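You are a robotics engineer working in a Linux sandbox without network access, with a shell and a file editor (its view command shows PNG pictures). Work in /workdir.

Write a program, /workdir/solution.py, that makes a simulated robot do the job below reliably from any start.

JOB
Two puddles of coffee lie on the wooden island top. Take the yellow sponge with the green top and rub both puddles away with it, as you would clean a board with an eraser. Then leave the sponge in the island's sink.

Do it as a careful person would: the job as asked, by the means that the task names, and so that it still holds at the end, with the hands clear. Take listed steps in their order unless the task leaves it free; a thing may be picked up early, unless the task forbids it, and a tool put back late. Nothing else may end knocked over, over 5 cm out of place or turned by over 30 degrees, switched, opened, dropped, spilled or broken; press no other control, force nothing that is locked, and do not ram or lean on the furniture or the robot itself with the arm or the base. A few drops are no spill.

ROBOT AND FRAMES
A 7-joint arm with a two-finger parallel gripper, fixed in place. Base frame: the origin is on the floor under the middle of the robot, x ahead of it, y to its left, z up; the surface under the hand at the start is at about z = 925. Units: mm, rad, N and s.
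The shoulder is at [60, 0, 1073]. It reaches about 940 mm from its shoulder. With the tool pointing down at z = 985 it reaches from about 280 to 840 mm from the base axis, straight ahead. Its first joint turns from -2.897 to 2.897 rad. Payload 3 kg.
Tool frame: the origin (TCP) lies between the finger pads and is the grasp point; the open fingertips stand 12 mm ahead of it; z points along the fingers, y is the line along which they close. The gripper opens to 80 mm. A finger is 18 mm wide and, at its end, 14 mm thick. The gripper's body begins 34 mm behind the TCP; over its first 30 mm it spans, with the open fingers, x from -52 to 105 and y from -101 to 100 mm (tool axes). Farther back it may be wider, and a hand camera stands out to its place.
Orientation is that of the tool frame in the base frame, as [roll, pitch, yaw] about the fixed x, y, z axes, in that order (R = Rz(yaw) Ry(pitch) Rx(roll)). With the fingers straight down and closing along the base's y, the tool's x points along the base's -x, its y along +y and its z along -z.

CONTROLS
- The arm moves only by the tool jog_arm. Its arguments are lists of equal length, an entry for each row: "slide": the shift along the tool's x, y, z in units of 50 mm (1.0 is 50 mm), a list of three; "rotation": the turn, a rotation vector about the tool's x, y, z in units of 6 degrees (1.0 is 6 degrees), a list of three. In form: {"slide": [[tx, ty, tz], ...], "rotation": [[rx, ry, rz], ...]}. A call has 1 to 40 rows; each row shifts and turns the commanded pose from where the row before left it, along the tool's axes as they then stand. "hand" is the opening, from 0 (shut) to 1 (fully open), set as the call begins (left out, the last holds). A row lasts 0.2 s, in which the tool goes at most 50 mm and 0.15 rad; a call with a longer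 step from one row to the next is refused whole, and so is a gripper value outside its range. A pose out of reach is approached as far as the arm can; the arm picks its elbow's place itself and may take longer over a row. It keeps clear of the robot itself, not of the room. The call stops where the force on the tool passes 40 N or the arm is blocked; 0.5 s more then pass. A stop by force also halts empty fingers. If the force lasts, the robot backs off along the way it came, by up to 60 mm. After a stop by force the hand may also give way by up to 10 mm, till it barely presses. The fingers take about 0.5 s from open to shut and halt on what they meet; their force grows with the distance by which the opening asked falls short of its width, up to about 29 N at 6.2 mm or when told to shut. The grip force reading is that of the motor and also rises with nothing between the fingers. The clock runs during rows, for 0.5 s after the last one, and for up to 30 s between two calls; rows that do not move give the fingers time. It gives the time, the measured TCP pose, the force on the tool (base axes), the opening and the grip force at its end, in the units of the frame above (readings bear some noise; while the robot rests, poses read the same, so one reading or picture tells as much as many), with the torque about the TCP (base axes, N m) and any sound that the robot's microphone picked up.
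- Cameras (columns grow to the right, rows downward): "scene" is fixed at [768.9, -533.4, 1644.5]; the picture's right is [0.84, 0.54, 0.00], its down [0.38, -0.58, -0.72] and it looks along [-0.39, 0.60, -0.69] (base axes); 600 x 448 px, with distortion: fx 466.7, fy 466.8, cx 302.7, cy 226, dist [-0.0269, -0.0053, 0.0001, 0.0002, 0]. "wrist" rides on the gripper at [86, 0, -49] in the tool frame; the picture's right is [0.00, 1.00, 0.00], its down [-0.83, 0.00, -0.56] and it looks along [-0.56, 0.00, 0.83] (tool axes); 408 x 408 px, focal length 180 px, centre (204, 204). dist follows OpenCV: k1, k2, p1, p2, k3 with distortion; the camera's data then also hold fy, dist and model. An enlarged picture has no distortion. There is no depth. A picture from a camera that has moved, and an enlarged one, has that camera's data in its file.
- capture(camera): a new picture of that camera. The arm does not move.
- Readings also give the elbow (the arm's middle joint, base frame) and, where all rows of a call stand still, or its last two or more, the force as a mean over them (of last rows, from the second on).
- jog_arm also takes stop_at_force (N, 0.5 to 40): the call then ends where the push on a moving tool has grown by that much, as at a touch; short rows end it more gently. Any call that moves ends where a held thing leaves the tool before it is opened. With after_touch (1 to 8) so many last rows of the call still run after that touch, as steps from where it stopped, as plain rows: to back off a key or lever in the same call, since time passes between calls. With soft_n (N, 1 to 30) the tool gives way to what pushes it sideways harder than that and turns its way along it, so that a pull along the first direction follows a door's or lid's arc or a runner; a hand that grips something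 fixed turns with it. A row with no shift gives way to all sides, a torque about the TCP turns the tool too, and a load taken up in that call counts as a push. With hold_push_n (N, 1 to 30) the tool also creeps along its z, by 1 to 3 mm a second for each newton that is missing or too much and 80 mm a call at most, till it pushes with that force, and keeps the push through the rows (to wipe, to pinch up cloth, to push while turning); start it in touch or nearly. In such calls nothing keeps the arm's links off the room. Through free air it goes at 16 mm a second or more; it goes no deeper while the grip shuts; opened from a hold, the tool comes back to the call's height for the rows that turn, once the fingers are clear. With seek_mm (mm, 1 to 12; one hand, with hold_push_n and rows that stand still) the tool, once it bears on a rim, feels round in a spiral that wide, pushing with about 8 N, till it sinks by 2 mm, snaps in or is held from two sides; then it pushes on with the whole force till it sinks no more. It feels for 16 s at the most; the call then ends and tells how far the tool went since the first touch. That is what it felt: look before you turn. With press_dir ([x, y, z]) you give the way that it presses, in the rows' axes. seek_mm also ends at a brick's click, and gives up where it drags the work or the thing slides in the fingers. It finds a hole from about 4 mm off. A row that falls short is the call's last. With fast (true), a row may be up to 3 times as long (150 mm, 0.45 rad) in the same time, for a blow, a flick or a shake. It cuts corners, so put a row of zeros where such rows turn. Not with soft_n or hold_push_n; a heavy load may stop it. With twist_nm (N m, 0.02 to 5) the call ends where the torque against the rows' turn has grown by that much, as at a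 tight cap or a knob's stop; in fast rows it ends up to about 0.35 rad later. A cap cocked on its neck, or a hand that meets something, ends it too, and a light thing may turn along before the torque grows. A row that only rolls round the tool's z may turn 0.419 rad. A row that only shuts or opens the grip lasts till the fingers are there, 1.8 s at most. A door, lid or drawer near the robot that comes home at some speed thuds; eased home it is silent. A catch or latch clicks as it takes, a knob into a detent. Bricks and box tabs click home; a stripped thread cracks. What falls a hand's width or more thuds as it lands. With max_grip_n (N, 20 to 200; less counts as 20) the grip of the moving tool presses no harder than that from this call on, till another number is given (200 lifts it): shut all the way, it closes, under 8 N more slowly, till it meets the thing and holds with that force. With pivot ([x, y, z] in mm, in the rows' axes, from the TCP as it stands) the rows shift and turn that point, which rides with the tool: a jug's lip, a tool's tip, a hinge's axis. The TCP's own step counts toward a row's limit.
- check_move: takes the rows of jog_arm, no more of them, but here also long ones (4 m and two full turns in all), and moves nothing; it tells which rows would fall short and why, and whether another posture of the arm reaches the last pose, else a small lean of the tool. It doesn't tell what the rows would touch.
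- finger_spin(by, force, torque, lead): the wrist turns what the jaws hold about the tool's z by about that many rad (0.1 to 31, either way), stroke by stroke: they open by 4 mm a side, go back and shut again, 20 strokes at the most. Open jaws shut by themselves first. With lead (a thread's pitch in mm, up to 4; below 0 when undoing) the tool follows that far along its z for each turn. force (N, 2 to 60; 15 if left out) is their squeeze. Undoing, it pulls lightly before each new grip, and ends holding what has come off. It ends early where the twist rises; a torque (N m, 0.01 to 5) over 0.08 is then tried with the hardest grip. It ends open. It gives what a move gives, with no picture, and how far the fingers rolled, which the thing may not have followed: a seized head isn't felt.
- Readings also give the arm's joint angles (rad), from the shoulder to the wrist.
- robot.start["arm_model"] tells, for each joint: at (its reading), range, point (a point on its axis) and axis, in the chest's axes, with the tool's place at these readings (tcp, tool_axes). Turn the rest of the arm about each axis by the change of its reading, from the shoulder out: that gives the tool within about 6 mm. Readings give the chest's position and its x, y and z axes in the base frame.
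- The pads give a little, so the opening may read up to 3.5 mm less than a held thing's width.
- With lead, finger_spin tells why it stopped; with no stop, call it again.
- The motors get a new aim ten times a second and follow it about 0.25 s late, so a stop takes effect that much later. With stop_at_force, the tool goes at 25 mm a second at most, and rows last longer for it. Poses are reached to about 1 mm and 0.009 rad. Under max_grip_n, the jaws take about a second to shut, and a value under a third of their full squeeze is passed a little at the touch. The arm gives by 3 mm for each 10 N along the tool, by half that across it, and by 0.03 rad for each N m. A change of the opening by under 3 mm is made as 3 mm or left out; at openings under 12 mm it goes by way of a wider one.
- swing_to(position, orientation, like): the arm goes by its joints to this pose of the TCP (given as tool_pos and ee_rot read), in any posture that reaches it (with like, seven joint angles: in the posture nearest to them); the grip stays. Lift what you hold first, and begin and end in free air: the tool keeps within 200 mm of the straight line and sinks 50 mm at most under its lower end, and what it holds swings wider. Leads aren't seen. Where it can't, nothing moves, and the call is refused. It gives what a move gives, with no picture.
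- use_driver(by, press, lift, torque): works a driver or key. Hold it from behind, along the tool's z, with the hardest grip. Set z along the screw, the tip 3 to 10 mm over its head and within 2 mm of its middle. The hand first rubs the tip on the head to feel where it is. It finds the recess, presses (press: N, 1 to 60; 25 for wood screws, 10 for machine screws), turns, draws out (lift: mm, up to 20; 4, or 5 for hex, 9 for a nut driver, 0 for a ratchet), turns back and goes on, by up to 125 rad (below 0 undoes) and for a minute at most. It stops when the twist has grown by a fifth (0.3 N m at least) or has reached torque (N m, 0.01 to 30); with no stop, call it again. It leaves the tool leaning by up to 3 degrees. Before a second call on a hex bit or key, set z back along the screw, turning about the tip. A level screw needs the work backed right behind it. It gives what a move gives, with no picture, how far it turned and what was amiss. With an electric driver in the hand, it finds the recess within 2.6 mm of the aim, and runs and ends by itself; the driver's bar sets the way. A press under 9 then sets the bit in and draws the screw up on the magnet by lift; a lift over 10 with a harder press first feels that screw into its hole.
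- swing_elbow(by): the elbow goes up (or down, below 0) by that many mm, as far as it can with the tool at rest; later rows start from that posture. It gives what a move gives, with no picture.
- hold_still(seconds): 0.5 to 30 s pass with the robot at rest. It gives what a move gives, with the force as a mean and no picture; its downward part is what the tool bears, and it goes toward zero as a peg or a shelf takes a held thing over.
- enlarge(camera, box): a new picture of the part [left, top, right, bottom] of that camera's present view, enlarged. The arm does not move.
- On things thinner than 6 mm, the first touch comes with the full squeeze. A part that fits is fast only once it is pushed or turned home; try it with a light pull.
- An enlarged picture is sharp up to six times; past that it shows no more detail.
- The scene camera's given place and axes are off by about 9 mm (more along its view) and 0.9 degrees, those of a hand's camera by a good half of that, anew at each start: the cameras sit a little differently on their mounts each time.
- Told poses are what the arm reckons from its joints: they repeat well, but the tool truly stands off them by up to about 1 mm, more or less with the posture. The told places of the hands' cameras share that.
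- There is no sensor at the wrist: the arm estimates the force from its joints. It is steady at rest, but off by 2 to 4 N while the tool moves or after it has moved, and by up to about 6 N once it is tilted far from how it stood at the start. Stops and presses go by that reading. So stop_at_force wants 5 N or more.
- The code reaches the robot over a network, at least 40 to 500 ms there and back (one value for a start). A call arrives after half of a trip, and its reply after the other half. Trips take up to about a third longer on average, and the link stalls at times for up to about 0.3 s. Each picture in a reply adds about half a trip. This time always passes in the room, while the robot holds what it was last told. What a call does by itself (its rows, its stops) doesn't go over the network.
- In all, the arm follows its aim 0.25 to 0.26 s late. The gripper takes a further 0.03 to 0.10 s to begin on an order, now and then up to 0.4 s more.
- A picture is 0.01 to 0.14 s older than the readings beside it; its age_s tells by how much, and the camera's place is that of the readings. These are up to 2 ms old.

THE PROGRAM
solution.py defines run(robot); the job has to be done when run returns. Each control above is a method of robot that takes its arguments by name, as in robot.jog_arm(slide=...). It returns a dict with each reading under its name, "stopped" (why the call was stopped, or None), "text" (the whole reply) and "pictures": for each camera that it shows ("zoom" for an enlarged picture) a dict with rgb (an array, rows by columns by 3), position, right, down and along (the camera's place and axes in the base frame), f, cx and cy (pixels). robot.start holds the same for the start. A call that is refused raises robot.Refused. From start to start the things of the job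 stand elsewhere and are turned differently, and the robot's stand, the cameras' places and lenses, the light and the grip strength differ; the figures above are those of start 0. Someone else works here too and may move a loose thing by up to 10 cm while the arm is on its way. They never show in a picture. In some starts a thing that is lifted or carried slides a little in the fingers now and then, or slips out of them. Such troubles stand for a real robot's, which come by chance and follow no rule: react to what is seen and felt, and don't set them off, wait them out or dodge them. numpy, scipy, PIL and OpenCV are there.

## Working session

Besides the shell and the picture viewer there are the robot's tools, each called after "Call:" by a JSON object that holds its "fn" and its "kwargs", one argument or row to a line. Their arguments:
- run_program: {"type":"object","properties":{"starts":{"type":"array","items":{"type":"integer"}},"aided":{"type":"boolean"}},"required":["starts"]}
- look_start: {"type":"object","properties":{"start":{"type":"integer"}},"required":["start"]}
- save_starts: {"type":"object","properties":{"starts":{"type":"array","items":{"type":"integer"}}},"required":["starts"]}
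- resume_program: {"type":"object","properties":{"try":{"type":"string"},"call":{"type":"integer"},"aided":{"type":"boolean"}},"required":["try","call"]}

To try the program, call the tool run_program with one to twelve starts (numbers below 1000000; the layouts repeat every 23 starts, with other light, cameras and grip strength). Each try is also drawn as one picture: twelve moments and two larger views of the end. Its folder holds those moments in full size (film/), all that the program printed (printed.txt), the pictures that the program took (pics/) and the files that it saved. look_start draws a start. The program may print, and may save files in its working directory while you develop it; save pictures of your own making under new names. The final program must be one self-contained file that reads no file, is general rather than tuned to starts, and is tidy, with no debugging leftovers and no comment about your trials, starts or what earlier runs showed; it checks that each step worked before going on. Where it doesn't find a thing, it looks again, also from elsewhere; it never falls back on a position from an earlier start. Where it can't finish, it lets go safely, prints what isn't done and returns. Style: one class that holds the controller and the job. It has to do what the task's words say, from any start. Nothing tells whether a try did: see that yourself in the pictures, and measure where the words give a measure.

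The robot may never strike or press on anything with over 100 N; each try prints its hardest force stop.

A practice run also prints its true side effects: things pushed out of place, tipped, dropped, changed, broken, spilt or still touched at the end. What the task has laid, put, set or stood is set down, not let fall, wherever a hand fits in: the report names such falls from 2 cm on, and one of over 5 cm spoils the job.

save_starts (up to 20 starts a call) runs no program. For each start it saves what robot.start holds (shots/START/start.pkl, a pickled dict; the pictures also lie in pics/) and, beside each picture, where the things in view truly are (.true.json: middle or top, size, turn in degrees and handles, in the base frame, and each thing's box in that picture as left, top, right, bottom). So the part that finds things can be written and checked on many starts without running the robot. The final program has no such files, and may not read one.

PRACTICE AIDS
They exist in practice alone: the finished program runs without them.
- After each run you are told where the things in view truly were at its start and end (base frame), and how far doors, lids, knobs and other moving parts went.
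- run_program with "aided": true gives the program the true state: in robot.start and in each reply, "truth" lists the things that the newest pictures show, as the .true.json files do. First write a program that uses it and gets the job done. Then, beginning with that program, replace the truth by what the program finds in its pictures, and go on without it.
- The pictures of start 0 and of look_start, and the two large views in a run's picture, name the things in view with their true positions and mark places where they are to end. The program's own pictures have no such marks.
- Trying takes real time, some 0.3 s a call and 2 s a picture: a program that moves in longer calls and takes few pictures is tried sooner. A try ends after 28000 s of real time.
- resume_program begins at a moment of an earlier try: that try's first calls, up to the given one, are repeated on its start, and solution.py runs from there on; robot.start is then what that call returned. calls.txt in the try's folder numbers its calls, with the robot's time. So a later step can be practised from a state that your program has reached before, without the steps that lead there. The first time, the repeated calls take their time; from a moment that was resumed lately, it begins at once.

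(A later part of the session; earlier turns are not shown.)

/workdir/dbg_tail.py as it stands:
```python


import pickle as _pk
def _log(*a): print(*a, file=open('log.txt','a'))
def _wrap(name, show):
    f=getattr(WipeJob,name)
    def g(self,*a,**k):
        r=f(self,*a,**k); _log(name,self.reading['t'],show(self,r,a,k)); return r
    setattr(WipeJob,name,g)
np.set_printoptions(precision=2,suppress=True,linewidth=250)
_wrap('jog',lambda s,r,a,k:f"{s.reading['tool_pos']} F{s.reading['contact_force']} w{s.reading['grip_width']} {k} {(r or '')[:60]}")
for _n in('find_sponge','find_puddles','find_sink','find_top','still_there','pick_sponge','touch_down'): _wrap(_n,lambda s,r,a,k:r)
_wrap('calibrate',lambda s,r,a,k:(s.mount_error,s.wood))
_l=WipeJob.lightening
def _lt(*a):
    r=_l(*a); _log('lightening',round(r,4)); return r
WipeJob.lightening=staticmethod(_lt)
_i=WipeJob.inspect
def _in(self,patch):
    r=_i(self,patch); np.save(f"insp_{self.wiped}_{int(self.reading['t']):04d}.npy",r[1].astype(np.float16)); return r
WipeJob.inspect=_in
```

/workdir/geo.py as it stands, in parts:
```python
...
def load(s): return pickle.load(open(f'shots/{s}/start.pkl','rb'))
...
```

Call:
{"fn": "run_program", "kwargs": {
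  "starts": [8,12,13,17]
}}

```text
start 8: the program ran to its end; ended at 82 s after 49 calls; force stops 0; side effects: none; picture: runs/010_start8/film.png
truly, at the start (base frame, mm): sponge middle [686.0, 257.0, 941.0]; island sink top [658.0, -105.0, 741.0], turned 0.0 degrees
truly, at the end (base frame, mm): sponge middle [669.0, -31.0, 757.0]; island sink top [658.0, -105.0, 741.0], turned 0.0 degrees; hand soap dispenser pump middle [936.0, 0.0, 1121.0], slid to -0.0 (shut 0.0, open 13.0); hand soap dispenser middle [945.0, 0.0, 1009.0], turned 0.0 degrees; island tap middle [897.0, -200.0, 1026.0], turned to -0.0 degrees (shut 0.0, open 60.0); wire caddy middle [945.0, -27.0, 964.0], turned 0.0 degrees; spoilt apple middle [782.0, 265.0, 946.0], turned 0.0 degrees; dishwasher tablet dish middle [980.0, 220.0, 937.0], turned 0.0 degrees; dish soap dispenser middle [980.0, -330.0, 1010.0], turned 0.0 degrees; soap saucer middle [980.0, -330.0, 937.0], turned 0.0 degrees
truly, parts that move: hand soap dispenser pump slides from 0 (shut) to 13 (open) mm: -0 at the start, -0 to -0 on the way, -0 at the end; island tap turns from 0 (shut) to 60 (open) degrees: -0 at the start, -0 to -0 on the way, -0 at the end
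scenario ([-72, 0], 1.57)
Taking the sponge anew: injected.
Both puddles are rubbed away and the sponge lies in the sink.

start 12: the program ran to its end; ended at 104 s after 65 calls; force stops 0; side effects: none; picture: runs/010_start12/film.png
truly, at the start (base frame, mm): sponge middle [393.0, 151.0, 941.0]; island sink top [558.0, -155.0, 741.0], turned 0.0 degrees; island tap middle [797.0, -250.0, 1026.0], turned to -0.0 degrees (shut 0.0, open 60.0); hand soap dispenser pump middle [836.0, -50.0, 1121.0], slid to -0.0 (shut 0.0, open 13.0); hand soap dispenser middle [845.0, -50.0, 1009.0], turned 0.0 degrees; wire caddy middle [845.0, -77.0, 964.0], turned 0.0 degrees; dish soap dispenser pump middle [871.0, -380.0, 1122.0], slid to -0.0 (shut 0.0, open 13.0)
truly, at the end (base frame, mm): sponge middle [566.0, -80.0, 757.0]; island sink top [558.0, -155.0, 741.0], turned 0.0 degrees; hand soap dispenser middle [845.0, -50.0, 1009.0], turned 0.0 degrees; island tap middle [797.0, -250.0, 1026.0], turned to -0.0 degrees (shut 0.0, open 60.0); wire caddy middle [845.0, -77.0, 964.0], turned 0.0 degrees; spoilt apple middle [679.0, 216.0, 946.0], turned 1.0 degrees; dishwasher tablet middle [880.0, 160.0, 938.0], turned 0.0 degrees; dishwasher tablet dish middle [880.0, 170.0, 937.0], turned 0.0 degrees; dishwasher tablet middle [880.0, 180.0, 938.0], turned 0.0 degrees
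truly, parts that move: island tap turns from 0 (shut) to 60 (open) degrees: -0 at the start, -0 to -0 on the way, -0 at the end; hand soap dispenser pump slides from 0 (shut) to 13 (open) mm: -0 at the start, -0 to -0 on the way, -0 at the end; dish soap dispenser pump slides from 0 (shut) to 13 (open) mm: -0 at the start, -0 to -0 on the way, -0 at the end
scenario ([0, -72], 0.0)
Taking the sponge anew: injected.
Both puddles are rubbed away and the sponge lies in the sink.

start 13: the program ran to its end; ended at 101 s after 66 calls; force stops 0; side effects: none; picture: runs/010_start13/film.png
truly, at the start (base frame, mm): sponge middle [642.0, 158.0, 941.0]; island sink top [608.0, -155.0, 741.0], turned 0.0 degrees; spoilt apple middle [729.0, 215.0, 946.0], turned 0.0 degrees; hand soap dispenser pump middle [886.0, -50.0, 1121.0], slid to -0.0 (shut 0.0, open 13.0)
truly, at the end (base frame, mm): sponge middle [618.0, -77.0, 757.0]; island sink top [608.0, -155.0, 741.0], turned 0.0 degrees; hand soap dispenser pump middle [886.0, -50.0, 1121.0], slid to -0.0 (shut 0.0, open 13.0); hand soap dispenser middle [895.0, -50.0, 1009.0], turned 0.0 degrees; island tap middle [847.0, -250.0, 1026.0], turned to -0.0 degrees (shut 0.0, open 60.0); wire caddy middle [895.0, -77.0, 964.0], turned 0.0 degrees; spoilt apple middle [730.0, 216.0, 946.0], turned 1.0 degrees; dishwasher tablet middle [930.0, 160.0, 938.0], turned 0.0 degrees; dishwasher tablet dish middle [930.0, 170.0, 937.0], turned 0.0 degrees; dishwasher tablet middle [930.0, 180.0, 938.0], turned 0.0 degrees; dish soap dispenser middle [930.0, -380.0, 1010.0], turned 0.0 degrees; soap saucer middle [930.0, -380.0, 937.0], turned 0.0 degrees
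truly, parts that move: hand soap dispenser pump slides from 0 (shut) to 13 (open) mm: -0 at the start, -0 to -0 on the way, -0 at the end; island tap turns from 0 (shut) to 60 (open) degrees: -0 at the start, -0 to -0 on the way, -0 at the end
scenario ([-52, -52], -0.78)
Taking the sponge anew: injected.
Both puddles are rubbed away and the sponge lies in the sink.

start 17: the program ran to its end; ended at 80 s after 49 calls; force stops 0; side effects: none; picture: runs/010_start17/film.png
truly, at the start (base frame, mm): sponge middle [553.0, 143.0, 941.0]; island sink top [658.0, -155.0, 741.0], turned 0.0 degrees; dishwasher start button middle [467.0, 305.0, 771.0], slid to -0.0 (shut 0.0, open 2.0); spoilt apple middle [779.0, 215.0, 946.0], turned 0.0 degrees
truly, at the end (base frame, mm): sponge middle [671.0, -76.0, 757.0]; island sink top [658.0, -155.0, 741.0], turned 0.0 degrees; hand soap dispenser pump middle [936.0, -50.0, 1121.0], slid to -0.0 (shut 0.0, open 13.0); hand soap dispenser middle [945.0, -50.0, 1009.0], turned 0.0 degrees; island tap middle [897.0, -250.0, 1026.0], turned to -0.0 degrees (shut 0.0, open 60.0); wire caddy middle [945.0, -77.0, 964.0], turned 0.0 degrees; spoilt apple middle [784.0, 211.0, 946.0], turned 0.0 degrees; dishwasher tablet middle [980.0, 160.0, 938.0], turned 0.0 degrees; dishwasher tablet dish middle [980.0, 170.0, 937.0], turned 0.0 degrees; dish soap dispenser middle [980.0, -380.0, 1010.0], turned 0.0 degrees; soap saucer middle [980.0, -380.0, 937.0], turned 0.0 degrees
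truly, parts that move: dishwasher start button slides from 0 (shut) to 2 (open) mm: -0 at the start, -0 to -0 on the way, -0 at the end; hand soap dispenser pump slides from 0 (shut) to 13 (open) mm: -0 at the start, -0 to -0 on the way, -0 at the end; nutcracker lever turns from 0 (shut) to 70 (open) degrees: 0 at the start, 0 to 0 on the way, 0 at the end; island tap turns from 0 (shut) to 60 (open) degrees: -0 at the start, -0 to -0 on the way, -0 at the end; sink cupboard left door turns from 0 (shut) to 105 (open) degrees: 0 at the start, 0 to 0 on the way, 0 at the end
scenario ([-60, 45], 0.9)
Taking the sponge anew: injected.
Both puddles are rubbed away and the sponge lies in the sink.
```

```bash
cd /workdir && for s in 12 13; do cut -c1-150 runs/010_start$s/log.txt | sed -n '/DROP/,/pick_sponge.*True/p'; echo; done
```

```text
DROP [ 675.2  142.3 1024.8]
find_sponge 40.4 Sponge(centre=array([669.28, 139.12, 940.32]), yaw=np.float64(3.136752036502046), size=array([92., 62., 32.]), misfit=np.float64(0.12
jog 41.9 [669.0, 138.4, 1081.3] F[0.2, 0.1, -1.0] w80.2 {} 
find_sponge 41.9 Sponge(centre=array([669.47, 139.01, 940.77]), yaw=np.float64(3.1382135758959593), size=array([92., 62., 32.]), misfit=np.float64(0.1
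jog 43.6 [669.6, 140.1, 1001.5] F[-0.2, 1.0, 0.3] w80.2 {} 
find_sponge 43.6 Sponge(centre=array([669.05, 138.96, 940.33]), yaw=np.float64(0.0015753405003940124), size=array([92., 62., 32.]), misfit=np.float64(
jog 45.5 [669.7, 139.9, 1001.2] F[-0.1, 1.1, 0.3] w74.9 {'hand': np.float64(0.925)} 
jog 46.4 [669.3, 139.5, 990.4] F[-0.3, -0.6, 1.6] w74.9 {} 
jog 48.8 [669.8, 138.4, 964.4] F[-1.1, -0.4, 1.9] w74.9 {'stop_at_force': 8.0} stopped in row 8: the force on the tool changed by as much a
jog 50.6 [668.3, 139.7, 1081.8] F[0.3, -0.2, -0.4] w74.9 {} 
find_sponge 50.6 Sponge(centre=array([669.85, 138.59, 940.11]), yaw=np.float64(3.1348684306643126), size=array([92., 62., 32.]), misfit=np.float64(0.1
jog 54.9 [668.4, 139.6, 1081.6] F[0.1, -0.3, 0.0] w14.8 {'hand': 0.1875} 
jog 56.7 [670.3, 138.6, 977.9] F[0.0, -0.3, 1.2] w14.8 {} 
jog 58.3 [671.0, 139.5, 968.1] F[-0.2, -0.6, 4.2] w14.8 {'stop_at_force': 6.0} stopped in row 4: the force on the tool changed by as much a
jog 60.4 [668.9, 107.7, 967.5] F[-0.4, 4.7, 3.8] w14.8 {'hold_push_n': 5.0} 
jog 61.6 [668.8, 106.3, 1011.4] F[0.2, 0.3, -1.1] w14.8 {} 
pick_sponge 61.6 False
jog 63.5 [668.8, 106.3, 1011.2] F[0.2, 0.8, -0.3] w79.8 {'hand': 1.0} 
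find_sponge 63.5 Sponge(centre=array([667.42, 112.4 , 940.58]), yaw=np.float64(3.1385698836314386), size=array([92., 62., 32.]), misfit=np.float64(0.1
jog 65.2 [667.6, 112.2, 1082.5] F[0.3, 0.6, -1.4] w79.8 {} 
find_sponge 65.2 Sponge(centre=array([667.75, 112.13, 941.33]), yaw=np.float64(3.1369867393251187), size=array([92., 62., 32.]), misfit=np.float64(0.1
jog 67.1 [668.2, 111.6, 1002.1] F[-0.7, -0.1, 0.1] w79.8 {} 
find_sponge 67.1 Sponge(centre=array([667.64, 112.47, 940.45]), yaw=np.float64(3.1390031647388117), size=array([92., 62., 32.]), misfit=np.float64(0.1
jog 69.0 [668.2, 111.6, 1002.2] F[-0.7, -0.1, 0.1] w73.7 {'hand': np.float64(0.925)} 
jog 69.8 [667.7, 112.5, 990.6] F[0.5, 0.0, 0.7] w73.7 {} 
jog 72.3 [667.6, 112.6, 949.9] F[0.4, 0.8, 1.5] w73.7 {'stop_at_force': 8.0} 
still_there 72.3 True
jog 76.2 [667.3, 112.9, 950.8] F[0.0, 0.4, 3.1] w27.4 {'hand': 0.0, 'max_grip_n': 20.0} 
jog 77.4 [667.6, 112.5, 951.2] F[-0.6, 0.0, 2.5] w24.3 {'hand': 0.0, 'max_grip_n': 20.0} 
jog 78.7 [667.6, 112.5, 951.3] F[-0.6, 0.2, 2.5] w24.3 {'hand': 0.0, 'max_grip_n': 20.0} 
jog 80.1 [666.9, 112.4, 1013.0] F[-1.3, 0.3, -0.4] w23.6 {} 
pick_sponge 80.1 True

DROP [ 677.4  163.9 1022.8]
jog 41.8 [677.3, 164.6, 1123.1] F[-1.4, 1.8, -1.9] w79.9 {} 
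find_sponge 41.8 Sponge(centre=array([690.31, 155.04, 939.69]), yaw=np.float64(2.3116843133058467), size=array([92., 62., 32.]), misfit=np.float64(0.1
jog 43.1 [691.5, 155.4, 1080.2] F[0.6, 0.6, 1.0] w79.9 {} 
find_sponge 43.1 Sponge(centre=array([690.09, 154.85, 939.92]), yaw=np.float64(2.3109322369335596), size=array([92., 62., 32.]), misfit=np.float64(0.1
jog 44.7 [690.2, 154.4, 1001.5] F[-1.1, 2.0, 0.5] w79.9 {} 
find_sponge 44.7 Sponge(centre=array([689.34, 155.54, 940.53]), yaw=np.float64(2.320379911477989), size=array([92., 62., 32.]), misfit=np.float64(0.17
jog 46.5 [690.2, 154.4, 1001.4] F[-0.7, 2.3, 0.5] w73.9 {'hand': np.float64(0.925)} 
jog 47.2 [688.9, 155.4, 990.5] F[-0.2, 0.0, 1.2] w73.9 {} 
jog 49.1 [690.6, 156.4, 970.7] F[-1.1, 0.3, 2.3] w73.9 {'stop_at_force': 8.0} stopped in row 7: the force on the tool changed by as much a
jog 50.9 [688.1, 155.3, 1081.4] F[-0.9, -0.1, 0.2] w73.9 {} 
find_sponge 50.9 Sponge(centre=array([690.02, 154.94, 940.29]), yaw=np.float64(2.3080133901594873), size=array([92., 62., 32.]), misfit=np.float64(0.1
jog 54.8 [688.1, 155.1, 1081.1] F[-0.8, 0.4, 0.7] w15.4 {'hand': 0.1875} 
jog 56.6 [689.8, 154.9, 978.1] F[-0.3, 0.1, -0.1] w15.4 {} 
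jog 58.1 [690.6, 155.4, 967.9] F[-1.1, 0.9, 2.6] w15.4 {'stop_at_force': 6.0} stopped in row 4: the force on the tool changed by as much a
jog 60.1 [666.9, 134.2, 966.1] F[3.1, 1.6, 4.2] w15.1 {'hold_push_n': 5.0} 
jog 61.2 [665.2, 133.3, 1008.8] F[-1.9, -0.1, -0.7] w15.4 {} 
pick_sponge 61.2 False
jog 63.0 [665.2, 133.4, 1009.5] F[-1.0, -0.3, -0.3] w79.9 {'hand': 1.0} 
find_sponge 63.0 Sponge(centre=array([666.77, 135.49, 940.54]), yaw=np.float64(2.3125840181496047), size=array([92., 62., 32.]), misfit=np.float64(0.1
jog 64.6 [667.0, 135.3, 1080.3] F[-1.6, 0.2, -1.3] w79.9 {} 
find_sponge 64.6 Sponge(centre=array([667.84, 135.11, 940.2 ]), yaw=np.float64(2.312152605949215), size=array([92., 62., 32.]), misfit=np.float64(0.14
jog 66.2 [668.4, 134.6, 1002.2] F[-0.1, 0.4, 0.6] w79.9 {} 
find_sponge 66.2 Sponge(centre=array([666.73, 135.39, 940.49]), yaw=np.float64(2.311380027293146), size=array([92., 62., 32.]), misfit=np.float64(0.17
jog 68.0 [668.4, 134.8, 1002.3] F[-0.2, 1.1, 0.4] w73.9 {'hand': np.float64(0.925)} 
jog 68.8 [667.1, 136.0, 990.4] F[0.6, 1.0, -0.1] w73.9 {} 
jog 70.9 [666.3, 135.9, 950.5] F[-0.5, 0.7, 0.6] w73.9 {'stop_at_force': 8.0} 
still_there 70.9 True
jog 74.8 [666.5, 135.5, 952.0] F[0.0, 1.1, 4.0] w27.4 {'hand': 0.0, 'max_grip_n': 20.0} 
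jog 76.0 [666.6, 135.5, 951.9] F[-1.0, 1.3, 5.3] w24.0 {'hand': 0.0, 'max_grip_n': 20.0} 
jog 77.2 [666.6, 135.5, 951.9] F[-1.2, 1.3, 5.1] w24.0 {'hand': 0.0, 'max_grip_n': 20.0} 
jog 78.6 [666.2, 135.2, 1010.9] F[-0.1, 0.2, -1.5] w22.8 {} 
pick_sponge 78.6 True
```

```bash
cd /workdir && cat main.py dbg_tail.py > solution.py; awk 'length>120{print FILENAME": "FNR": "length}' main.py
```

```text
main.py: 504: 123
```

Call:
{"fn": "run_program", "kwargs": {
  "starts": [100,104,105,107,108,109,110,111,112,113,114,1000]
}}

```text
start 100: the program ran to its end; ended at 209 s after 89 calls; force stops 0; side effects: none; picture: runs/011_start100/film.png
truly, at the start (base frame, mm): sponge middle [686.0, 257.0, 941.0]; island sink top [658.0, -105.0, 741.0], turned 0.0 degrees
truly, at the end (base frame, mm): sponge middle [673.0, -31.0, 757.0]; island sink top [658.0, -105.0, 741.0], turned 0.0 degrees; hand soap dispenser pump middle [936.0, 0.0, 1121.0], slid to -0.0 (shut 0.0, open 13.0); hand soap dispenser middle [945.0, 0.0, 1009.0], turned 0.0 degrees; island tap middle [897.0, -200.0, 1026.0], turned to -0.0 degrees (shut 0.0, open 60.0); wire caddy middle [945.0, -27.0, 964.0], turned 0.0 degrees; spoilt apple middle [779.0, 265.0, 946.0], turned 0.0 degrees; dishwasher tablet middle [980.0, 210.0, 938.0], turned 0.0 degrees; dishwasher tablet dish middle [980.0, 220.0, 937.0], turned 0.0 degrees; dishwasher tablet middle [980.0, 230.0, 938.0], turned 0.0 degrees; dish soap dispenser middle [980.0, -330.0, 1010.0], turned 0.0 degrees; soap saucer middle [980.0, -330.0, 937.0], turned 0.0 degrees
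truly, parts that move: hand soap dispenser pump slides from 0 (shut) to 13 (open) mm: -0 at the start, -0 to -0 on the way, -0 at the end; nutcracker lever turns from 0 (shut) to 70 (open) degrees: 0 at the start, 0 to 0 on the way, 0 at the end; island tap turns from 0 (shut) to 60 (open) degrees: -0 at the start, -0 to -0 on the way, -0 at the end
Both puddles are rubbed away and the sponge lies in the sink.

start 104: the program ran to its end; ended at 226 s after 89 calls; force stops 0; side effects: none; picture: runs/011_start104/film.png
truly, at the start (base frame, mm): sponge middle [393.0, 151.0, 941.0]; island sink top [558.0, -155.0, 741.0], turned 0.0 degrees; spoilt apple middle [679.0, 215.0, 946.0], turned 0.0 degrees; walnut middle [729.0, 362.0, 946.0], turned -90.0 degrees
truly, at the end (base frame, mm): sponge middle [571.0, -77.0, 757.0]; island sink top [558.0, -155.0, 741.0], turned 0.0 degrees; hand soap dispenser pump middle [836.0, -50.0, 1121.0], slid to -0.0 (shut 0.0, open 13.0); hand soap dispenser middle [845.0, -50.0, 1009.0], turned 0.0 degrees; island tap middle [797.0, -250.0, 1026.0], turned to -0.0 degrees (shut 0.0, open 60.0); wire caddy middle [845.0, -77.0, 964.0], turned 0.0 degrees; spoilt apple middle [679.0, 215.0, 946.0], turned 0.0 degrees; dishwasher tablet middle [880.0, 160.0, 938.0], turned 0.0 degrees; dishwasher tablet dish middle [880.0, 170.0, 937.0], turned 0.0 degrees; dishwasher tablet middle [880.0, 180.0, 938.0], turned 0.0 degrees; dish soap dispenser pump middle [871.0, -380.0, 1122.0], slid to -0.0 (shut 0.0, open 13.0); dish soap dispenser middle [880.0, -380.0, 1010.0], turned 0.0 degrees; soap saucer middle [880.0, -380.0, 937.0], turned 0.0 degrees
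truly, parts that move: hand soap dispenser pump slides from 0 (shut) to 13 (open) mm: -0 at the start, -0 to -0 on the way, -0 at the end; island tap turns from 0 (shut) to 60 (open) degrees: -0 at the start, -0 to -0 on the way, -0 at the end; nutcracker lever turns from 0 (shut) to 70 (open) degrees: 0 at the start, 0 to 0 on the way, 0 at the end; dish soap dispenser pump slides from 0 (shut) to 13 (open) mm: -0 at the start, -0 to -0 on the way, -0 at the end
Both puddles are rubbed away and the sponge lies in the sink.

start 105: the program ran to its end; ended at 227 s after 88 calls; force stops 0; side effects: none; picture: runs/011_start105/film.png
truly, at the start (base frame, mm): sponge middle [642.0, 158.0, 941.0]; island sink top [608.0, -155.0, 741.0], turned 0.0 degrees; island tap middle [847.0, -250.0, 1026.0], turned to -0.0 degrees (shut 0.0, open 60.0); hand soap dispenser pump middle [886.0, -50.0, 1121.0], slid to -0.0 (shut 0.0, open 13.0); hand soap dispenser middle [895.0, -50.0, 1009.0], turned 0.0 degrees
truly, at the end (base frame, mm): sponge middle [620.0, -79.0, 757.0]; island sink top [608.0, -155.0, 741.0], turned 0.0 degrees; hand soap dispenser pump middle [886.0, -50.0, 1121.0], slid to -0.0 (shut 0.0, open 13.0); hand soap dispenser middle [895.0, -50.0, 1009.0], turned 0.0 degrees; island tap middle [847.0, -250.0, 1026.0], turned to -0.0 degrees (shut 0.0, open 60.0); wire caddy middle [895.0, -77.0, 964.0], turned 0.0 degrees; spoilt apple middle [729.0, 215.0, 946.0], turned 0.0 degrees; dishwasher tablet middle [930.0, 160.0, 938.0], turned 0.0 degrees; dishwasher tablet dish middle [930.0, 170.0, 937.0], turned 0.0 degrees; dishwasher tablet middle [930.0, 180.0, 938.0], turned 0.0 degrees; soap saucer middle [930.0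, -380.0, 937.0], turned 0.0 degrees
truly, parts that move: island tap turns from 0 (shut) to 60 (open) degrees: -0 at the start, -0 to -0 on the way, -0 at the end; hand soap dispenser pump slides from 0 (shut) to 13 (open) mm: -0 at the start, -0 to -0 on the way, -0 at the end; nutcracker lever turns from 0 (shut) to 70 (open) degrees: 0 at the start, 0 to 0 on the way, 0 at the end
Both puddles are rubbed away and the sponge lies in the sink.

start 107: the program ran to its end; ended at 229 s after 89 calls; force stops 0; side effects: none; picture: runs/011_start107/film.png
truly, at the start (base frame, mm): sponge middle [795.0, 66.0, 941.0]; island sink top [658.0, -205.0, 741.0], turned 0.0 degrees; spoilt apple middle [779.0, 165.0, 946.0], turned 0.0 degrees
truly, at the end (base frame, mm): sponge middle [676.0, -134.0, 757.0]; island sink top [658.0, -205.0, 741.0], turned 0.0 degrees; hand soap dispenser pump middle [936.0, -100.0, 1121.0], slid to -0.0 (shut 0.0, open 13.0); hand soap dispenser middle [945.0, -100.0, 1009.0], turned 0.0 degrees; island tap middle [897.0, -300.0, 1026.0], turned to -0.0 degrees (shut 0.0, open 60.0); wire caddy middle [945.0, -127.0, 964.0], turned 0.0 degrees; spoilt apple middle [779.0, 165.0, 946.0], turned 0.0 degrees; dishwasher tablet middle [980.0, 110.0, 938.0], turned 0.0 degrees; dishwasher tablet dish middle [980.0, 120.0, 937.0], turned 0.0 degrees; dishwasher tablet middle [980.0, 130.0, 938.0], turned 0.0 degrees; dish soap dispenser pump middle [971.0, -430.0, 1122.0], slid to -0.0 (shut 0.0, open 13.0); dish soap dispenser middle [980.0, -430.0, 1010.0], turned 0.0 degrees; soap saucer middle [980.0, -430.0, 937.0], turned 0.0 degrees
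truly, parts that move: hand soap dispenser pump slides from 0 (shut) to 13 (open) mm: -0 at the start, -0 to -0 on the way, -0 at the end; island tap turns from 0 (shut) to 60 (open) degrees: -0 at the start, -0 to -0 on the way, -0 at the end; nutcracker lever turns from 0 (shut) to 70 (open) degrees: 0 at the start, 0 to 0 on the way, 0 at the end; dish soap dispenser pump slides from 0 (shut) to 13 (open) mm: -0 at the start, -0 to -0 on the way, -0 at the end
Both puddles are rubbed away and the sponge lies in the sink.

start 108: the program ran to its end; ended at 220 s after 89 calls; force stops 0; side effects: none; picture: runs/011_start108/film.png
truly, at the start (base frame, mm): sponge middle [665.0, 149.0, 941.0]; island sink top [658.0, -155.0, 741.0], turned 0.0 degrees
truly, at the end (base frame, mm): sponge middle [677.0, -76.0, 757.0]; island sink top [658.0, -155.0, 741.0], turned 0.0 degrees; hand soap dispenser pump middle [936.0, -50.0, 1121.0], slid to -0.0 (shut 0.0, open 13.0); hand soap dispenser middle [945.0, -50.0, 1009.0], turned 0.0 degrees; island tap middle [897.0, -250.0, 1026.0], turned to -0.0 degrees (shut 0.0, open 60.0); wire caddy middle [945.0, -77.0, 964.0], turned 0.0 degrees; spoilt apple middle [779.0, 215.0, 946.0], turned 0.0 degrees; dishwasher tablet dish middle [980.0, 170.0, 937.0], turned 0.0 degrees; dish soap dispenser middle [980.0, -380.0, 1010.0], turned 0.0 degrees; soap saucer middle [980.0, -380.0, 937.0], turned 0.0 degrees
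truly, parts that move: hand soap dispenser pump slides from 0 (shut) to 13 (open) mm: -0 at the start, -0 to -0 on the way, -0 at the end; island tap turns from 0 (shut) to 60 (open) degrees: -0 at the start, -0 to -0 on the way, -0 at the end
Both puddles are rubbed away and the sponge lies in the sink.

start 109: the program ran to its end; ended at 215 s after 89 calls; force stops 0; side effects: none; picture: runs/011_start109/film.png
truly, at the start (base frame, mm): sponge middle [553.0, 143.0, 941.0]; island sink top [658.0, -155.0, 741.0], turned 0.0 degrees; spoilt apple middle [779.0, 215.0, 946.0], turned 0.0 degrees
truly, at the end (base frame, mm): sponge middle [671.0, -80.0, 757.0]; island sink top [658.0, -155.0, 741.0], turned 0.0 degrees; hand soap dispenser pump middle [936.0, -50.0, 1121.0], slid to -0.0 (shut 0.0, open 13.0); hand soap dispenser middle [945.0, -50.0, 1009.0], turned 0.0 degrees; island tap middle [897.0, -250.0, 1026.0], turned to -0.0 degrees (shut 0.0, open 60.0); wire caddy middle [945.0, -77.0, 964.0], turned 0.0 degrees; spoilt apple middle [779.0, 215.0, 946.0], turned 0.0 degrees; dishwasher tablet dish middle [980.0, 170.0, 937.0], turned 0.0 degrees; dish soap dispenser middle [980.0, -380.0, 1010.0], turned 0.0 degrees; soap saucer middle [980.0, -380.0, 937.0], turned 0.0 degrees
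truly, parts that move: hand soap dispenser pump slides from 0 (shut) to 13 (open) mm: -0 at the start, -0 to -0 on the way, -0 at the end; island tap turns from 0 (shut) to 60 (open) degrees: -0 at the start, -0 to -0 on the way, -0 at the end
Both puddles are rubbed away and the sponge lies in the sink.

start 110: the program ran to its end; ended at 234 s after 89 calls; force stops 0; side effects: none; picture: runs/011_start110/film.png
truly, at the start (base frame, mm): sponge middle [622.0, 145.0, 941.0]; island sink top [608.0, -155.0, 741.0], turned 0.0 degrees; spoilt apple middle [729.0, 215.0, 946.0], turned 0.0 degrees; walnut middle [766.0, 413.0, 946.0], turned -82.0 degrees; walnut middle [779.0, 362.0, 946.0], turned -90.0 degrees
truly, at the end (base frame, mm): sponge middle [615.0, -79.0, 757.0]; island sink top [608.0, -155.0, 741.0], turned 0.0 degrees; hand soap dispenser pump middle [886.0, -50.0, 1121.0], slid to -0.0 (shut 0.0, open 13.0); hand soap dispenser middle [895.0, -50.0, 1009.0], turned 0.0 degrees; island tap middle [847.0, -250.0, 1026.0], turned to -0.0 degrees (shut 0.0, open 60.0); wire caddy middle [895.0, -77.0, 964.0], turned 0.0 degrees; spoilt apple middle [729.0, 215.0, 946.0], turned 0.0 degrees; dishwasher tablet middle [930.0, 160.0, 938.0], turned 0.0 degrees; dishwasher tablet dish middle [930.0, 170.0, 937.0], turned 0.0 degrees; dishwasher tablet middle [930.0, 180.0, 938.0], turned 0.0 degrees; dish soap dispenser middle [930.0, -380.0, 1010.0], turned 0.0 degrees; soap saucer middle [930.0, -380.0, 937.0], turned 0.0 degrees
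truly, parts that move: hand soap dispenser pump slides from 0 (shut) to 13 (open) mm: -0 at the start, -0 to -0 on the way, -0 at the end; dishwasher program dial turns from 0 (shut) to 240 (open) degrees: 0 at the start, 0 to 0 on the way, 0 at the end; nutcracker lever turns from 0 (shut) to 70 (open) degrees: 0 at the start, 0 to 0 on the way, 0 at the end; island tap turns from 0 (shut) to 60 (open) degrees: -0 at the start, -0 to -0 on the way, -0 at the end; sink cupboard left door turns from 0 (shut) to 105 (open) degrees: 0 at the start, 0 to 0 on the way, 0 at the end; sink cupboard right door turns from 0 (shut) to 105 (open) degrees: 0 at the start, 0 to 0 on the way, 0 at the end
Both puddles are rubbed away and the sponge lies in the sink.

start 111: the program ran to its end; ended at 240 s after 90 calls; force stops 0; side effects: none; picture: runs/011_start111/film.png
truly, at the start (base frame, mm): sponge middle [753.0, 118.0, 941.0]; island sink top [658.0, -155.0, 741.0], turned 0.0 degrees
truly, at the end (base frame, mm): sponge middle [680.0, -80.0, 757.0]; island sink top [658.0, -155.0, 741.0], turned 0.0 degrees; hand soap dispenser pump middle [936.0, -50.0, 1121.0], slid to -0.0 (shut 0.0, open 13.0); hand soap dispenser middle [945.0, -50.0, 1009.0], turned 0.0 degrees; island tap middle [897.0, -250.0, 1026.0], turned to -0.0 degrees (shut 0.0, open 60.0); wire caddy middle [945.0, -77.0, 964.0], turned 0.0 degrees; spoilt apple middle [779.0, 215.0, 946.0], turned 0.0 degrees; dishwasher tablet dish middle [980.0, 170.0, 937.0], turned 0.0 degrees; dish soap dispenser middle [980.0, -380.0, 1010.0], turned 0.0 degrees; soap saucer middle [980.0, -380.0, 937.0], turned 0.0 degrees
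truly, parts that move: hand soap dispenser pump slides from 0 (shut) to 13 (open) mm: -0 at the start, -0 to -0 on the way, -0 at the end; island tap turns from 0 (shut) to 60 (open) degrees: -0 at the start, -0 to -0 on the way, -0 at the end; nutcracker lever turns from 0 (shut) to 70 (open) degrees: 0 at the start, 0 to 0 on the way, 0 at the end
Both puddles are rubbed away and the sponge lies in the sink.

start 112: the program ran to its end; ended at 218 s after 88 calls; force stops 0; side effects: none; picture: runs/011_start112/film.png
truly, at the start (base frame, mm): sponge middle [557.0, 190.0, 941.0]; island sink top [558.0, -105.0, 741.0], turned 0.0 degrees; hand soap dispenser pump middle [836.0, 0.0, 1121.0], slid to -0.0 (shut 0.0, open 13.0); island tap middle [797.0, -200.0, 1026.0], turned to -0.0 degrees (shut 0.0, open 60.0); spoilt apple middle [679.0, 265.0, 946.0], turned 0.0 degrees; hand soap dispenser middle [845.0, 0.0, 1009.0], turned 0.0 degrees
truly, at the end (base frame, mm): sponge middle [570.0, -32.0, 757.0]; island sink top [558.0, -105.0, 741.0], turned 0.0 degrees; hand soap dispenser pump middle [836.0, 0.0, 1121.0], slid to -0.0 (shut 0.0, open 13.0); hand soap dispenser middle [845.0, 0.0, 1009.0], turned 0.0 degrees; island tap middle [797.0, -200.0, 1026.0], turned to -0.0 degrees (shut 0.0, open 60.0); wire caddy middle [845.0, -27.0, 964.0], turned 0.0 degrees; spoilt apple middle [679.0, 265.0, 946.0], turned 0.0 degrees; dishwasher tablet dish middle [880.0, 220.0, 937.0], turned 0.0 degrees; dish soap dispenser middle [880.0, -330.0, 1010.0], turned 0.0 degrees; soap saucer middle [880.0, -330.0, 937.0], turned 0.0 degrees
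truly, parts that move: hand soap dispenser pump slides from 0 (shut) to 13 (open) mm: -0 at the start, -0 to -0 on the way, -0 at the end; island tap turns from 0 (shut) to 60 (open) degrees: -0 at the start, -0 to -0 on the way, -0 at the end; nutcracker lever turns from 0 (shut) to 70 (open) degrees: 0 at the start, 0 to 0 on the way, 0 at the end
Both puddles are rubbed away and the sponge lies in the sink.

start 113: the program ran to its end; ended at 220 s after 88 calls; force stops 0; side effects: none; picture: runs/011_start113/film.png
truly, at the start (base frame, mm): sponge middle [584.0, 141.0, 941.0]; island sink top [558.0, -155.0, 741.0], turned 0.0 degrees; spoilt apple middle [679.0, 215.0, 946.0], turned 0.0 degrees; hand soap dispenser pump middle [836.0, -50.0, 1121.0], slid to -0.0 (shut 0.0, open 13.0); hand soap dispenser middle [845.0, -50.0, 1009.0], turned 0.0 degrees; wire caddy middle [845.0, -77.0, 964.0], turned 0.0 degrees
truly, at the end (base frame, mm): sponge middle [571.0, -76.0, 757.0]; island sink top [558.0, -155.0, 741.0], turned 0.0 degrees; hand soap dispenser pump middle [836.0, -50.0, 1121.0], slid to -0.0 (shut 0.0, open 13.0); hand soap dispenser middle [845.0, -50.0, 1009.0], turned 0.0 degrees; island tap middle [797.0, -250.0, 1026.0], turned to -0.0 degrees (shut 0.0, open 60.0); wire caddy middle [845.0, -77.0, 964.0], turned 0.0 degrees; spoilt apple middle [679.0, 215.0, 946.0], turned 0.0 degrees; dishwasher tablet dish middle [880.0, 170.0, 937.0], turned 0.0 degrees; dish soap dispenser middle [880.0, -380.0, 1010.0], turned 0.0 degrees; soap saucer middle [880.0, -380.0, 937.0], turned 0.0 degrees
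truly, parts that move: hand soap dispenser pump slides from 0 (shut) to 13 (open) mm: -0 at the start, -0 to -0 on the way, -0 at the end; island tap turns from 0 (shut) to 60 (open) degrees: -0 at the start, -0 to -0 on the way, -0 at the end; nutcracker lever turns from 0 (shut) to 70 (open) degrees: 0 at the start, 0 to 0 on the way, 0 at the end
Both puddles are rubbed away and the sponge lies in the sink.

start 114: the program ran to its end; ended at 233 s after 89 calls; force stops 0; side effects: none; picture: runs/011_start114/film.png
truly, at the start (base frame, mm): sponge middle [674.0, 116.0, 941.0]; island sink top [558.0, -155.0, 741.0], turned 0.0 degrees; spoilt apple middle [679.0, 215.0, 946.0], turned 0.0 degrees; walnut middle [729.0, 362.0, 946.0], turned -90.0 degrees; walnut middle [716.0, 413.0, 946.0], turned -82.0 degrees; nut dish middle [730.0, 390.0, 946.0], turned -90.0 degrees; walnut middle [745.0, 398.0, 945.0], turned -91.0 degrees
truly, at the end (base frame, mm): sponge middle [572.0, -80.0, 757.0]; island sink top [558.0, -155.0, 741.0], turned 0.0 degrees; hand soap dispenser pump middle [836.0, -50.0, 1121.0], slid to -0.0 (shut 0.0, open 13.0); hand soap dispenser middle [845.0, -50.0, 1009.0], turned 0.0 degrees; island tap middle [797.0, -250.0, 1026.0], turned to -0.0 degrees (shut 0.0, open 60.0); wire caddy middle [845.0, -77.0, 964.0], turned 0.0 degrees; spoilt apple middle [679.0, 215.0, 946.0], turned 0.0 degrees; dishwasher tablet middle [880.0, 160.0, 938.0], turned 0.0 degrees; dishwasher tablet dish middle [880.0, 170.0, 937.0], turned 0.0 degrees; dishwasher tablet middle [880.0, 180.0, 938.0], turned 0.0 degrees; dish soap dispenser middle [880.0, -380.0, 1010.0], turned 0.0 degrees; soap saucer middle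 [880.0, -380.0, 937.0], turned 0.0 degrees
truly, parts that move: hand soap dispenser pump slides from 0 (shut) to 13 (open) mm: -0 at the start, -0 to -0 on the way, -0 at the end; island tap turns from 0 (shut) to 60 (open) degrees: -0 at the start, -0 to -0 on the way, -0 at the end; nutcracker lever turns from 0 (shut) to 70 (open) degrees: 0 at the start, 0 to 0 on the way, 0 at the end
Both puddles are rubbed away and the sponge lies in the sink.

start 1000: the program ran to its end; ended at 223 s after 89 calls; force stops 0; side effects: none; picture: runs/011_start1000/film.png
truly, at the start (base frame, mm): sponge middle [601.0, 185.0, 941.0]; island sink top [658.0, -105.0, 741.0], turned 0.0 degrees; island tap middle [897.0, -200.0, 1026.0], turned to -0.0 degrees (shut 0.0, open 60.0)
truly, at the end (base frame, mm): sponge middle [675.0, -23.0, 757.0]; island sink top [658.0, -105.0, 741.0], turned 0.0 degrees; hand soap dispenser pump middle [936.0, 0.0, 1121.0], slid to -0.0 (shut 0.0, open 13.0); hand soap dispenser middle [945.0, 0.0, 1009.0], turned 0.0 degrees; island tap middle [897.0, -200.0, 1026.0], turned to -0.0 degrees (shut 0.0, open 60.0); wire caddy middle [945.0, -27.0, 964.0], turned 0.0 degrees; spoilt apple middle [779.0, 265.0, 946.0], turned 0.0 degrees; dishwasher tablet dish middle [980.0, 220.0, 937.0], turned 0.0 degrees; dish soap dispenser middle [980.0, -330.0, 1010.0], turned 0.0 degrees; soap saucer middle [980.0, -330.0, 937.0], turned 0.0 degrees
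truly, parts that move: island tap turns from 0 (shut) to 60 (open) degrees: -0 at the start, -0 to -0 on the way, -0 at the end; hand soap dispenser pump slides from 0 (shut) to 13 (open) mm: -0 at the start, -0 to -0 on the way, -0 at the end; nutcracker lever turns from 0 (shut) to 70 (open) degrees: 0 at the start, 0 to 0 on the way, 0 at the end
Both puddles are rubbed away and the sponge lies in the sink.
```

```bash
cd /workdir && python summ.py 011
```

```text
011_start100 top 923.0 picks True gain 0.0452 0.0083 0.0441 0.012 rubz 945.4 946.4 w 23.2 23.8 
011_start1000 top 925.0 picks True gain 0.0314 0.0101 0.0297 0.0119 rubz 946.0 946.9 w 23.3 25.9 
011_start104 top 923.0 picks True gain 0.0338 0.009 0.039 0.0038 rubz 944.5 946.0 w 23.3 23.9 
011_start105 top 923.0 picks True gain 0.0353 0.0096 0.0328 0.009 rubz 946.0 947.0 w 23.0 23.5 
011_start107 top 923.0 picks True gain 0.0431 0.0076 0.0343 0.0132 rubz 946.8 948.3 w 22.2 23.1 
011_start108 top 925.0 picks True gain 0.0358 0.0155 0.041 0.0089 rubz 947.9 948.9 w 23.0 23.5 
011_start109 top 923.0 picks True gain 0.0412 0.0076 0.0355 0.0055 rubz 947.7 949.0 w 21.8 22.6 
011_start110 top 925.0 picks True gain 0.0291 0.01 0.0327 0.0108 rubz 946.6 947.8 w 23.1 24.7 
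011_start111 top 923.0 picks True gain 0.0258 0.0203 0.0304 0.0071 rubz 945.8 946.8 w 25.4 31.6 
011_start112 top 927.0 picks True gain 0.0278 0.0055 0.0316 0.0099 rubz 947.5 948.7 w 23.0 23.9 
011_start113 top 925.0 picks True gain 0.036 0.005 0.0388 0.009 rubz 946.1 947.4 w 24.2 26.6 
011_start114 top 923.0 picks True gain 0.0321 0.0082 0.0263 0.0144 rubz 945.2 946.1 w 23.2 23.9 
```

View /workdir/pics/t.png

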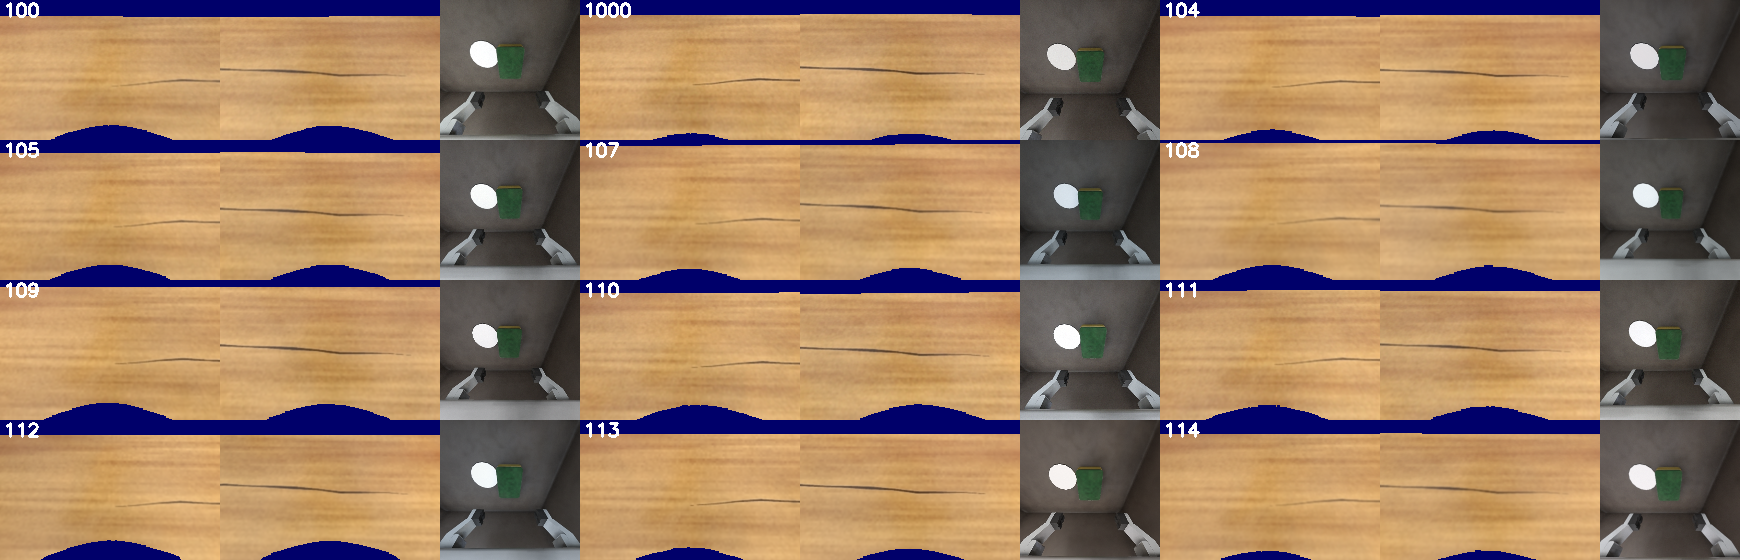

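```bash
cd /workdir && python - <<'EOF'
import cv2,glob,numpy as np
rows=[]
for s in (100,104,111,114):
    fs=sorted(glob.glob(f'runs/011_start{s}/film/*.png'))
    a,b=cv2.imread(fs[0]),cv2.imread(fs[-1])
    h,w=a.shape[:2]
    rows.append(np.hstack([cv2.resize(x[int(.25*h):int(.75*h),int(.2*w):int(.7*w)],(450,336),interpolation=cv2.INTER_CUBIC) for x in (a,b)]))
cv2.imwrite('pics/t.png',np.vstack([np.hstack(rows[:2]),np.hstack(rows[2:])]))
EOF
```

```text
(no output)
```

View /workdir/pics/t.png

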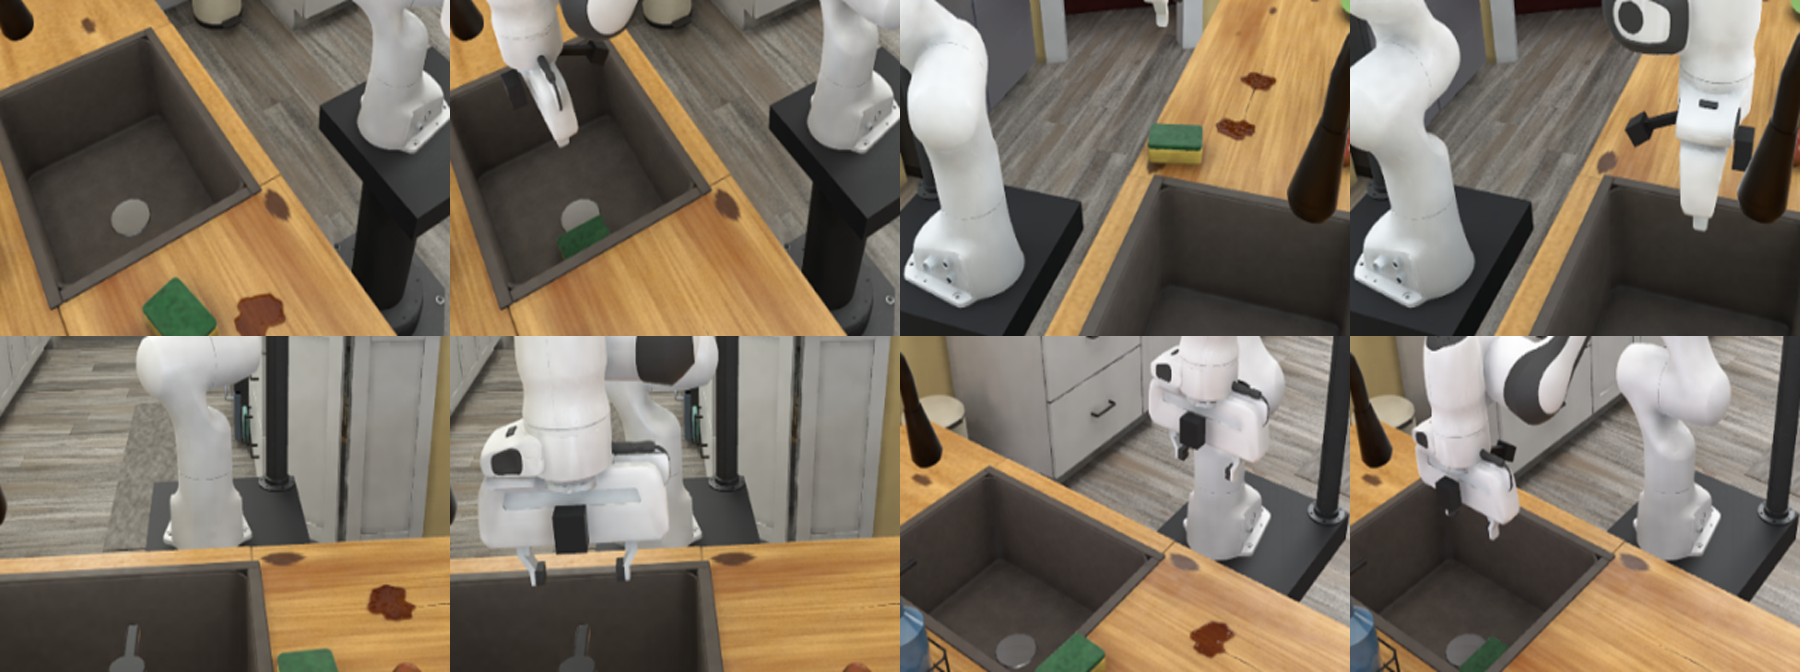

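```bash
cd /workdir && cut -c1-150 runs/011_start111/log.txt | sed -n '12,44p'; grep -c . runs/011_start111/log.txt; grep -h "max_grip" runs/011_start*/log.txt | awk '{print $2,$9}' | paste -sd' ' | fold -w 200
```

```text
find_sponge 11.1 Sponge(centre=array([755.9 , 117.65, 935.98]), yaw=np.float64(0.14553184482393142), size=array([92., 62., 32.]), misfit=np.float64(0.
jog 16.6 [759.3, 116.8, 1078.1] F[-1.1, -0.3, 1.5] w80.0 {} 
find_sponge 16.6 Sponge(centre=array([755.57, 118.02, 939.95]), yaw=np.float64(0.07528274471076919), size=array([92., 62., 32.]), misfit=np.float64(0.
jog 18.7 [754.8, 118.8, 1001.7] F[0.3, 0.0, 0.8] w80.0 {} 
find_sponge 18.7 Sponge(centre=array([753.57, 118.37, 939.94]), yaw=np.float64(0.06837944211808884), size=array([92., 62., 32.]), misfit=np.float64(0.
jog 21.1 [754.9, 118.9, 1001.8] F[0.2, -0.1, 0.3] w74.1 {'hand': np.float64(0.925)} 
jog 22.1 [754.0, 118.0, 990.1] F[-1.0, 0.0, 1.2] w74.1 {} 
jog 24.8 [753.5, 118.7, 948.9] F[-0.1, -0.1, 1.7] w74.1 {'stop_at_force': 8.0} 
still_there 24.8 True
jog 28.9 [753.7, 118.7, 950.3] F[-0.2, 0.0, 4.2] w26.5 {'hand': 0.0, 'max_grip_n': 20.0} 
jog 30.2 [753.7, 118.7, 950.4] F[-0.2, 0.0, 4.1] w26.5 {'hand': 0.0, 'max_grip_n': 20.0} 
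jog 32.4 [753.6, 118.6, 1011.3] F[-1.2, -0.5, 0.1] w31.6 {} 
jog 33.8 [753.6, 118.7, 1011.2] F[-1.1, -0.5, 0.3] w25.4 {'hand': 0.0, 'max_grip_n': 20.0} 
jog 35.2 [753.6, 118.7, 1011.3] F[-1.2, -0.5, 0.3] w25.4 {'hand': 0.0, 'max_grip_n': 20.0} 
pick_sponge 35.2 True
jog 37.6 [588.4, 248.7, 1012.3] F[0.9, -0.5, 0.1] w25.4 {} 
jog 38.8 [588.1, 249.6, 979.5] F[0.2, -0.5, 1.6] w25.4 {} 
jog 41.4 [588.3, 249.1, 951.3] F[0.7, 1.2, 3.1] w25.7 {'stop_at_force': 6.0} stopped in row 9: the force on the tool changed by as much a
jog 43.5 [588.2, 248.9, 950.5] F[0.6, 0.8, 4.5] w25.7 {'hold_push_n': 5.0} 
touch_down 43.5 True
jog 50.2 [606.6, 292.5, 946.3] F[-0.5, -5.8, 7.6] w25.7 {'hold_push_n': 8.0} 
jog 56.2 [570.1, 208.1, 946.2] F[0.4, 5.7, 8.4] w26.1 {'hold_push_n': 8.0} 
jog 62.2 [606.6, 290.2, 945.8] F[-1.6, -7.8, 9.1] w26.1 {'hold_push_n': 8.0} 
jog 63.9 [605.5, 291.9, 1009.7] F[-0.2, -0.1, -0.8] w25.4 {} 
jog 65.3 [656.1, 249.0, 1043.2] F[-1.3, 0.3, -0.4] w25.4 {} 
jog 67.2 [587.5, 249.3, 1013.0] F[0.4, -0.4, -0.2] w25.4 {} 
jog 68.5 [589.2, 248.7, 978.9] F[0.7, -1.3, 1.5] w25.4 {} 
jog 71.0 [588.6, 249.1, 951.9] F[-0.6, -1.0, 3.1] w25.7 {'stop_at_force': 6.0} stopped in row 8: the force on the tool changed by as much a
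jog 73.0 [588.7, 248.9, 950.7] F[-0.6, -1.1, 4.4] w25.7 {'hold_push_n': 5.0} 
touch_down 73.0 True
jog 79.7 [606.7, 293.0, 946.8] F[-0.8, -6.3, 7.2] w25.7 {'hold_push_n': 8.0} 
jog 85.7 [569.4, 207.3, 946.5] F[-0.3, 5.0, 7.9] w25.7 {'hold_push_n': 8.0} 
jog 91.7 [606.8, 289.8, 946.3] F[-0.4, -5.6, 8.2] w25.7 {'hold_push_n': 8.0} 
99
24.3 w27.0 25.4 w24.6 26.6 w24.6 24.1 w27.8 25.4 w25.7 26.6 w25.7 25.5 w26.9 26.8 w25.0 28.1 w25.0 26.6 w24.3 27.9 w24.3 27.7 w26.7 29.0 w23.7 30.3 w23.7 26.3 w26.0 27.6 w24.2 29.0 w24.2 23.2 w26.7 24
.4 w23.2 25.6 w23.2 27.3 w27.3 28.7 w25.5 30.1 w25.5 28.9 w26.5 30.2 w26.5 33.8 w25.4 35.2 w25.4 23.4 w25.3 24.6 w24.4 24.8 w26.2 26.0 w26.2 28.3 w26.0 29.7 w24.2 31.1 w24.2
```

```bash
cd /workdir && python - <<'EOF'
import glob,re,json,numpy as np
def truth(k):
    for f in glob.glob(f'shots/{k}/pics/*.true.json'):
        j=json.load(open(f)); items=j if isinstance(j,list) else j.get('things',j)
        for t in (items if isinstance(items,list) else items.values()):
            if isinstance(t,dict) and t.get('name')=='sponge': return np.array(t['middle'])
for d in sorted(glob.glob('runs/008*')+glob.glob('runs/011*')+glob.glob('runs/007*')):
    s=int(d.split('start')[1])
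    try: L=open(d+'/log.txt').read().splitlines()
    except: continue
    i=next((i for i,l in enumerate(L) if 'max_grip' in l),None)
    if i is None: continue
    p=np.array(eval(re.search(r'\[.*?\]',L[i])[0])); t=truth(s%23)
    print(s, None if t is None else (p-t)[:2].round(), end=' | ')
EOF
```

```text
Traceback (most recent call last):
  File "<stdin>", line 13, in <module>
  File "<stdin>", line 6, in truth
KeyError: 'middle'
```

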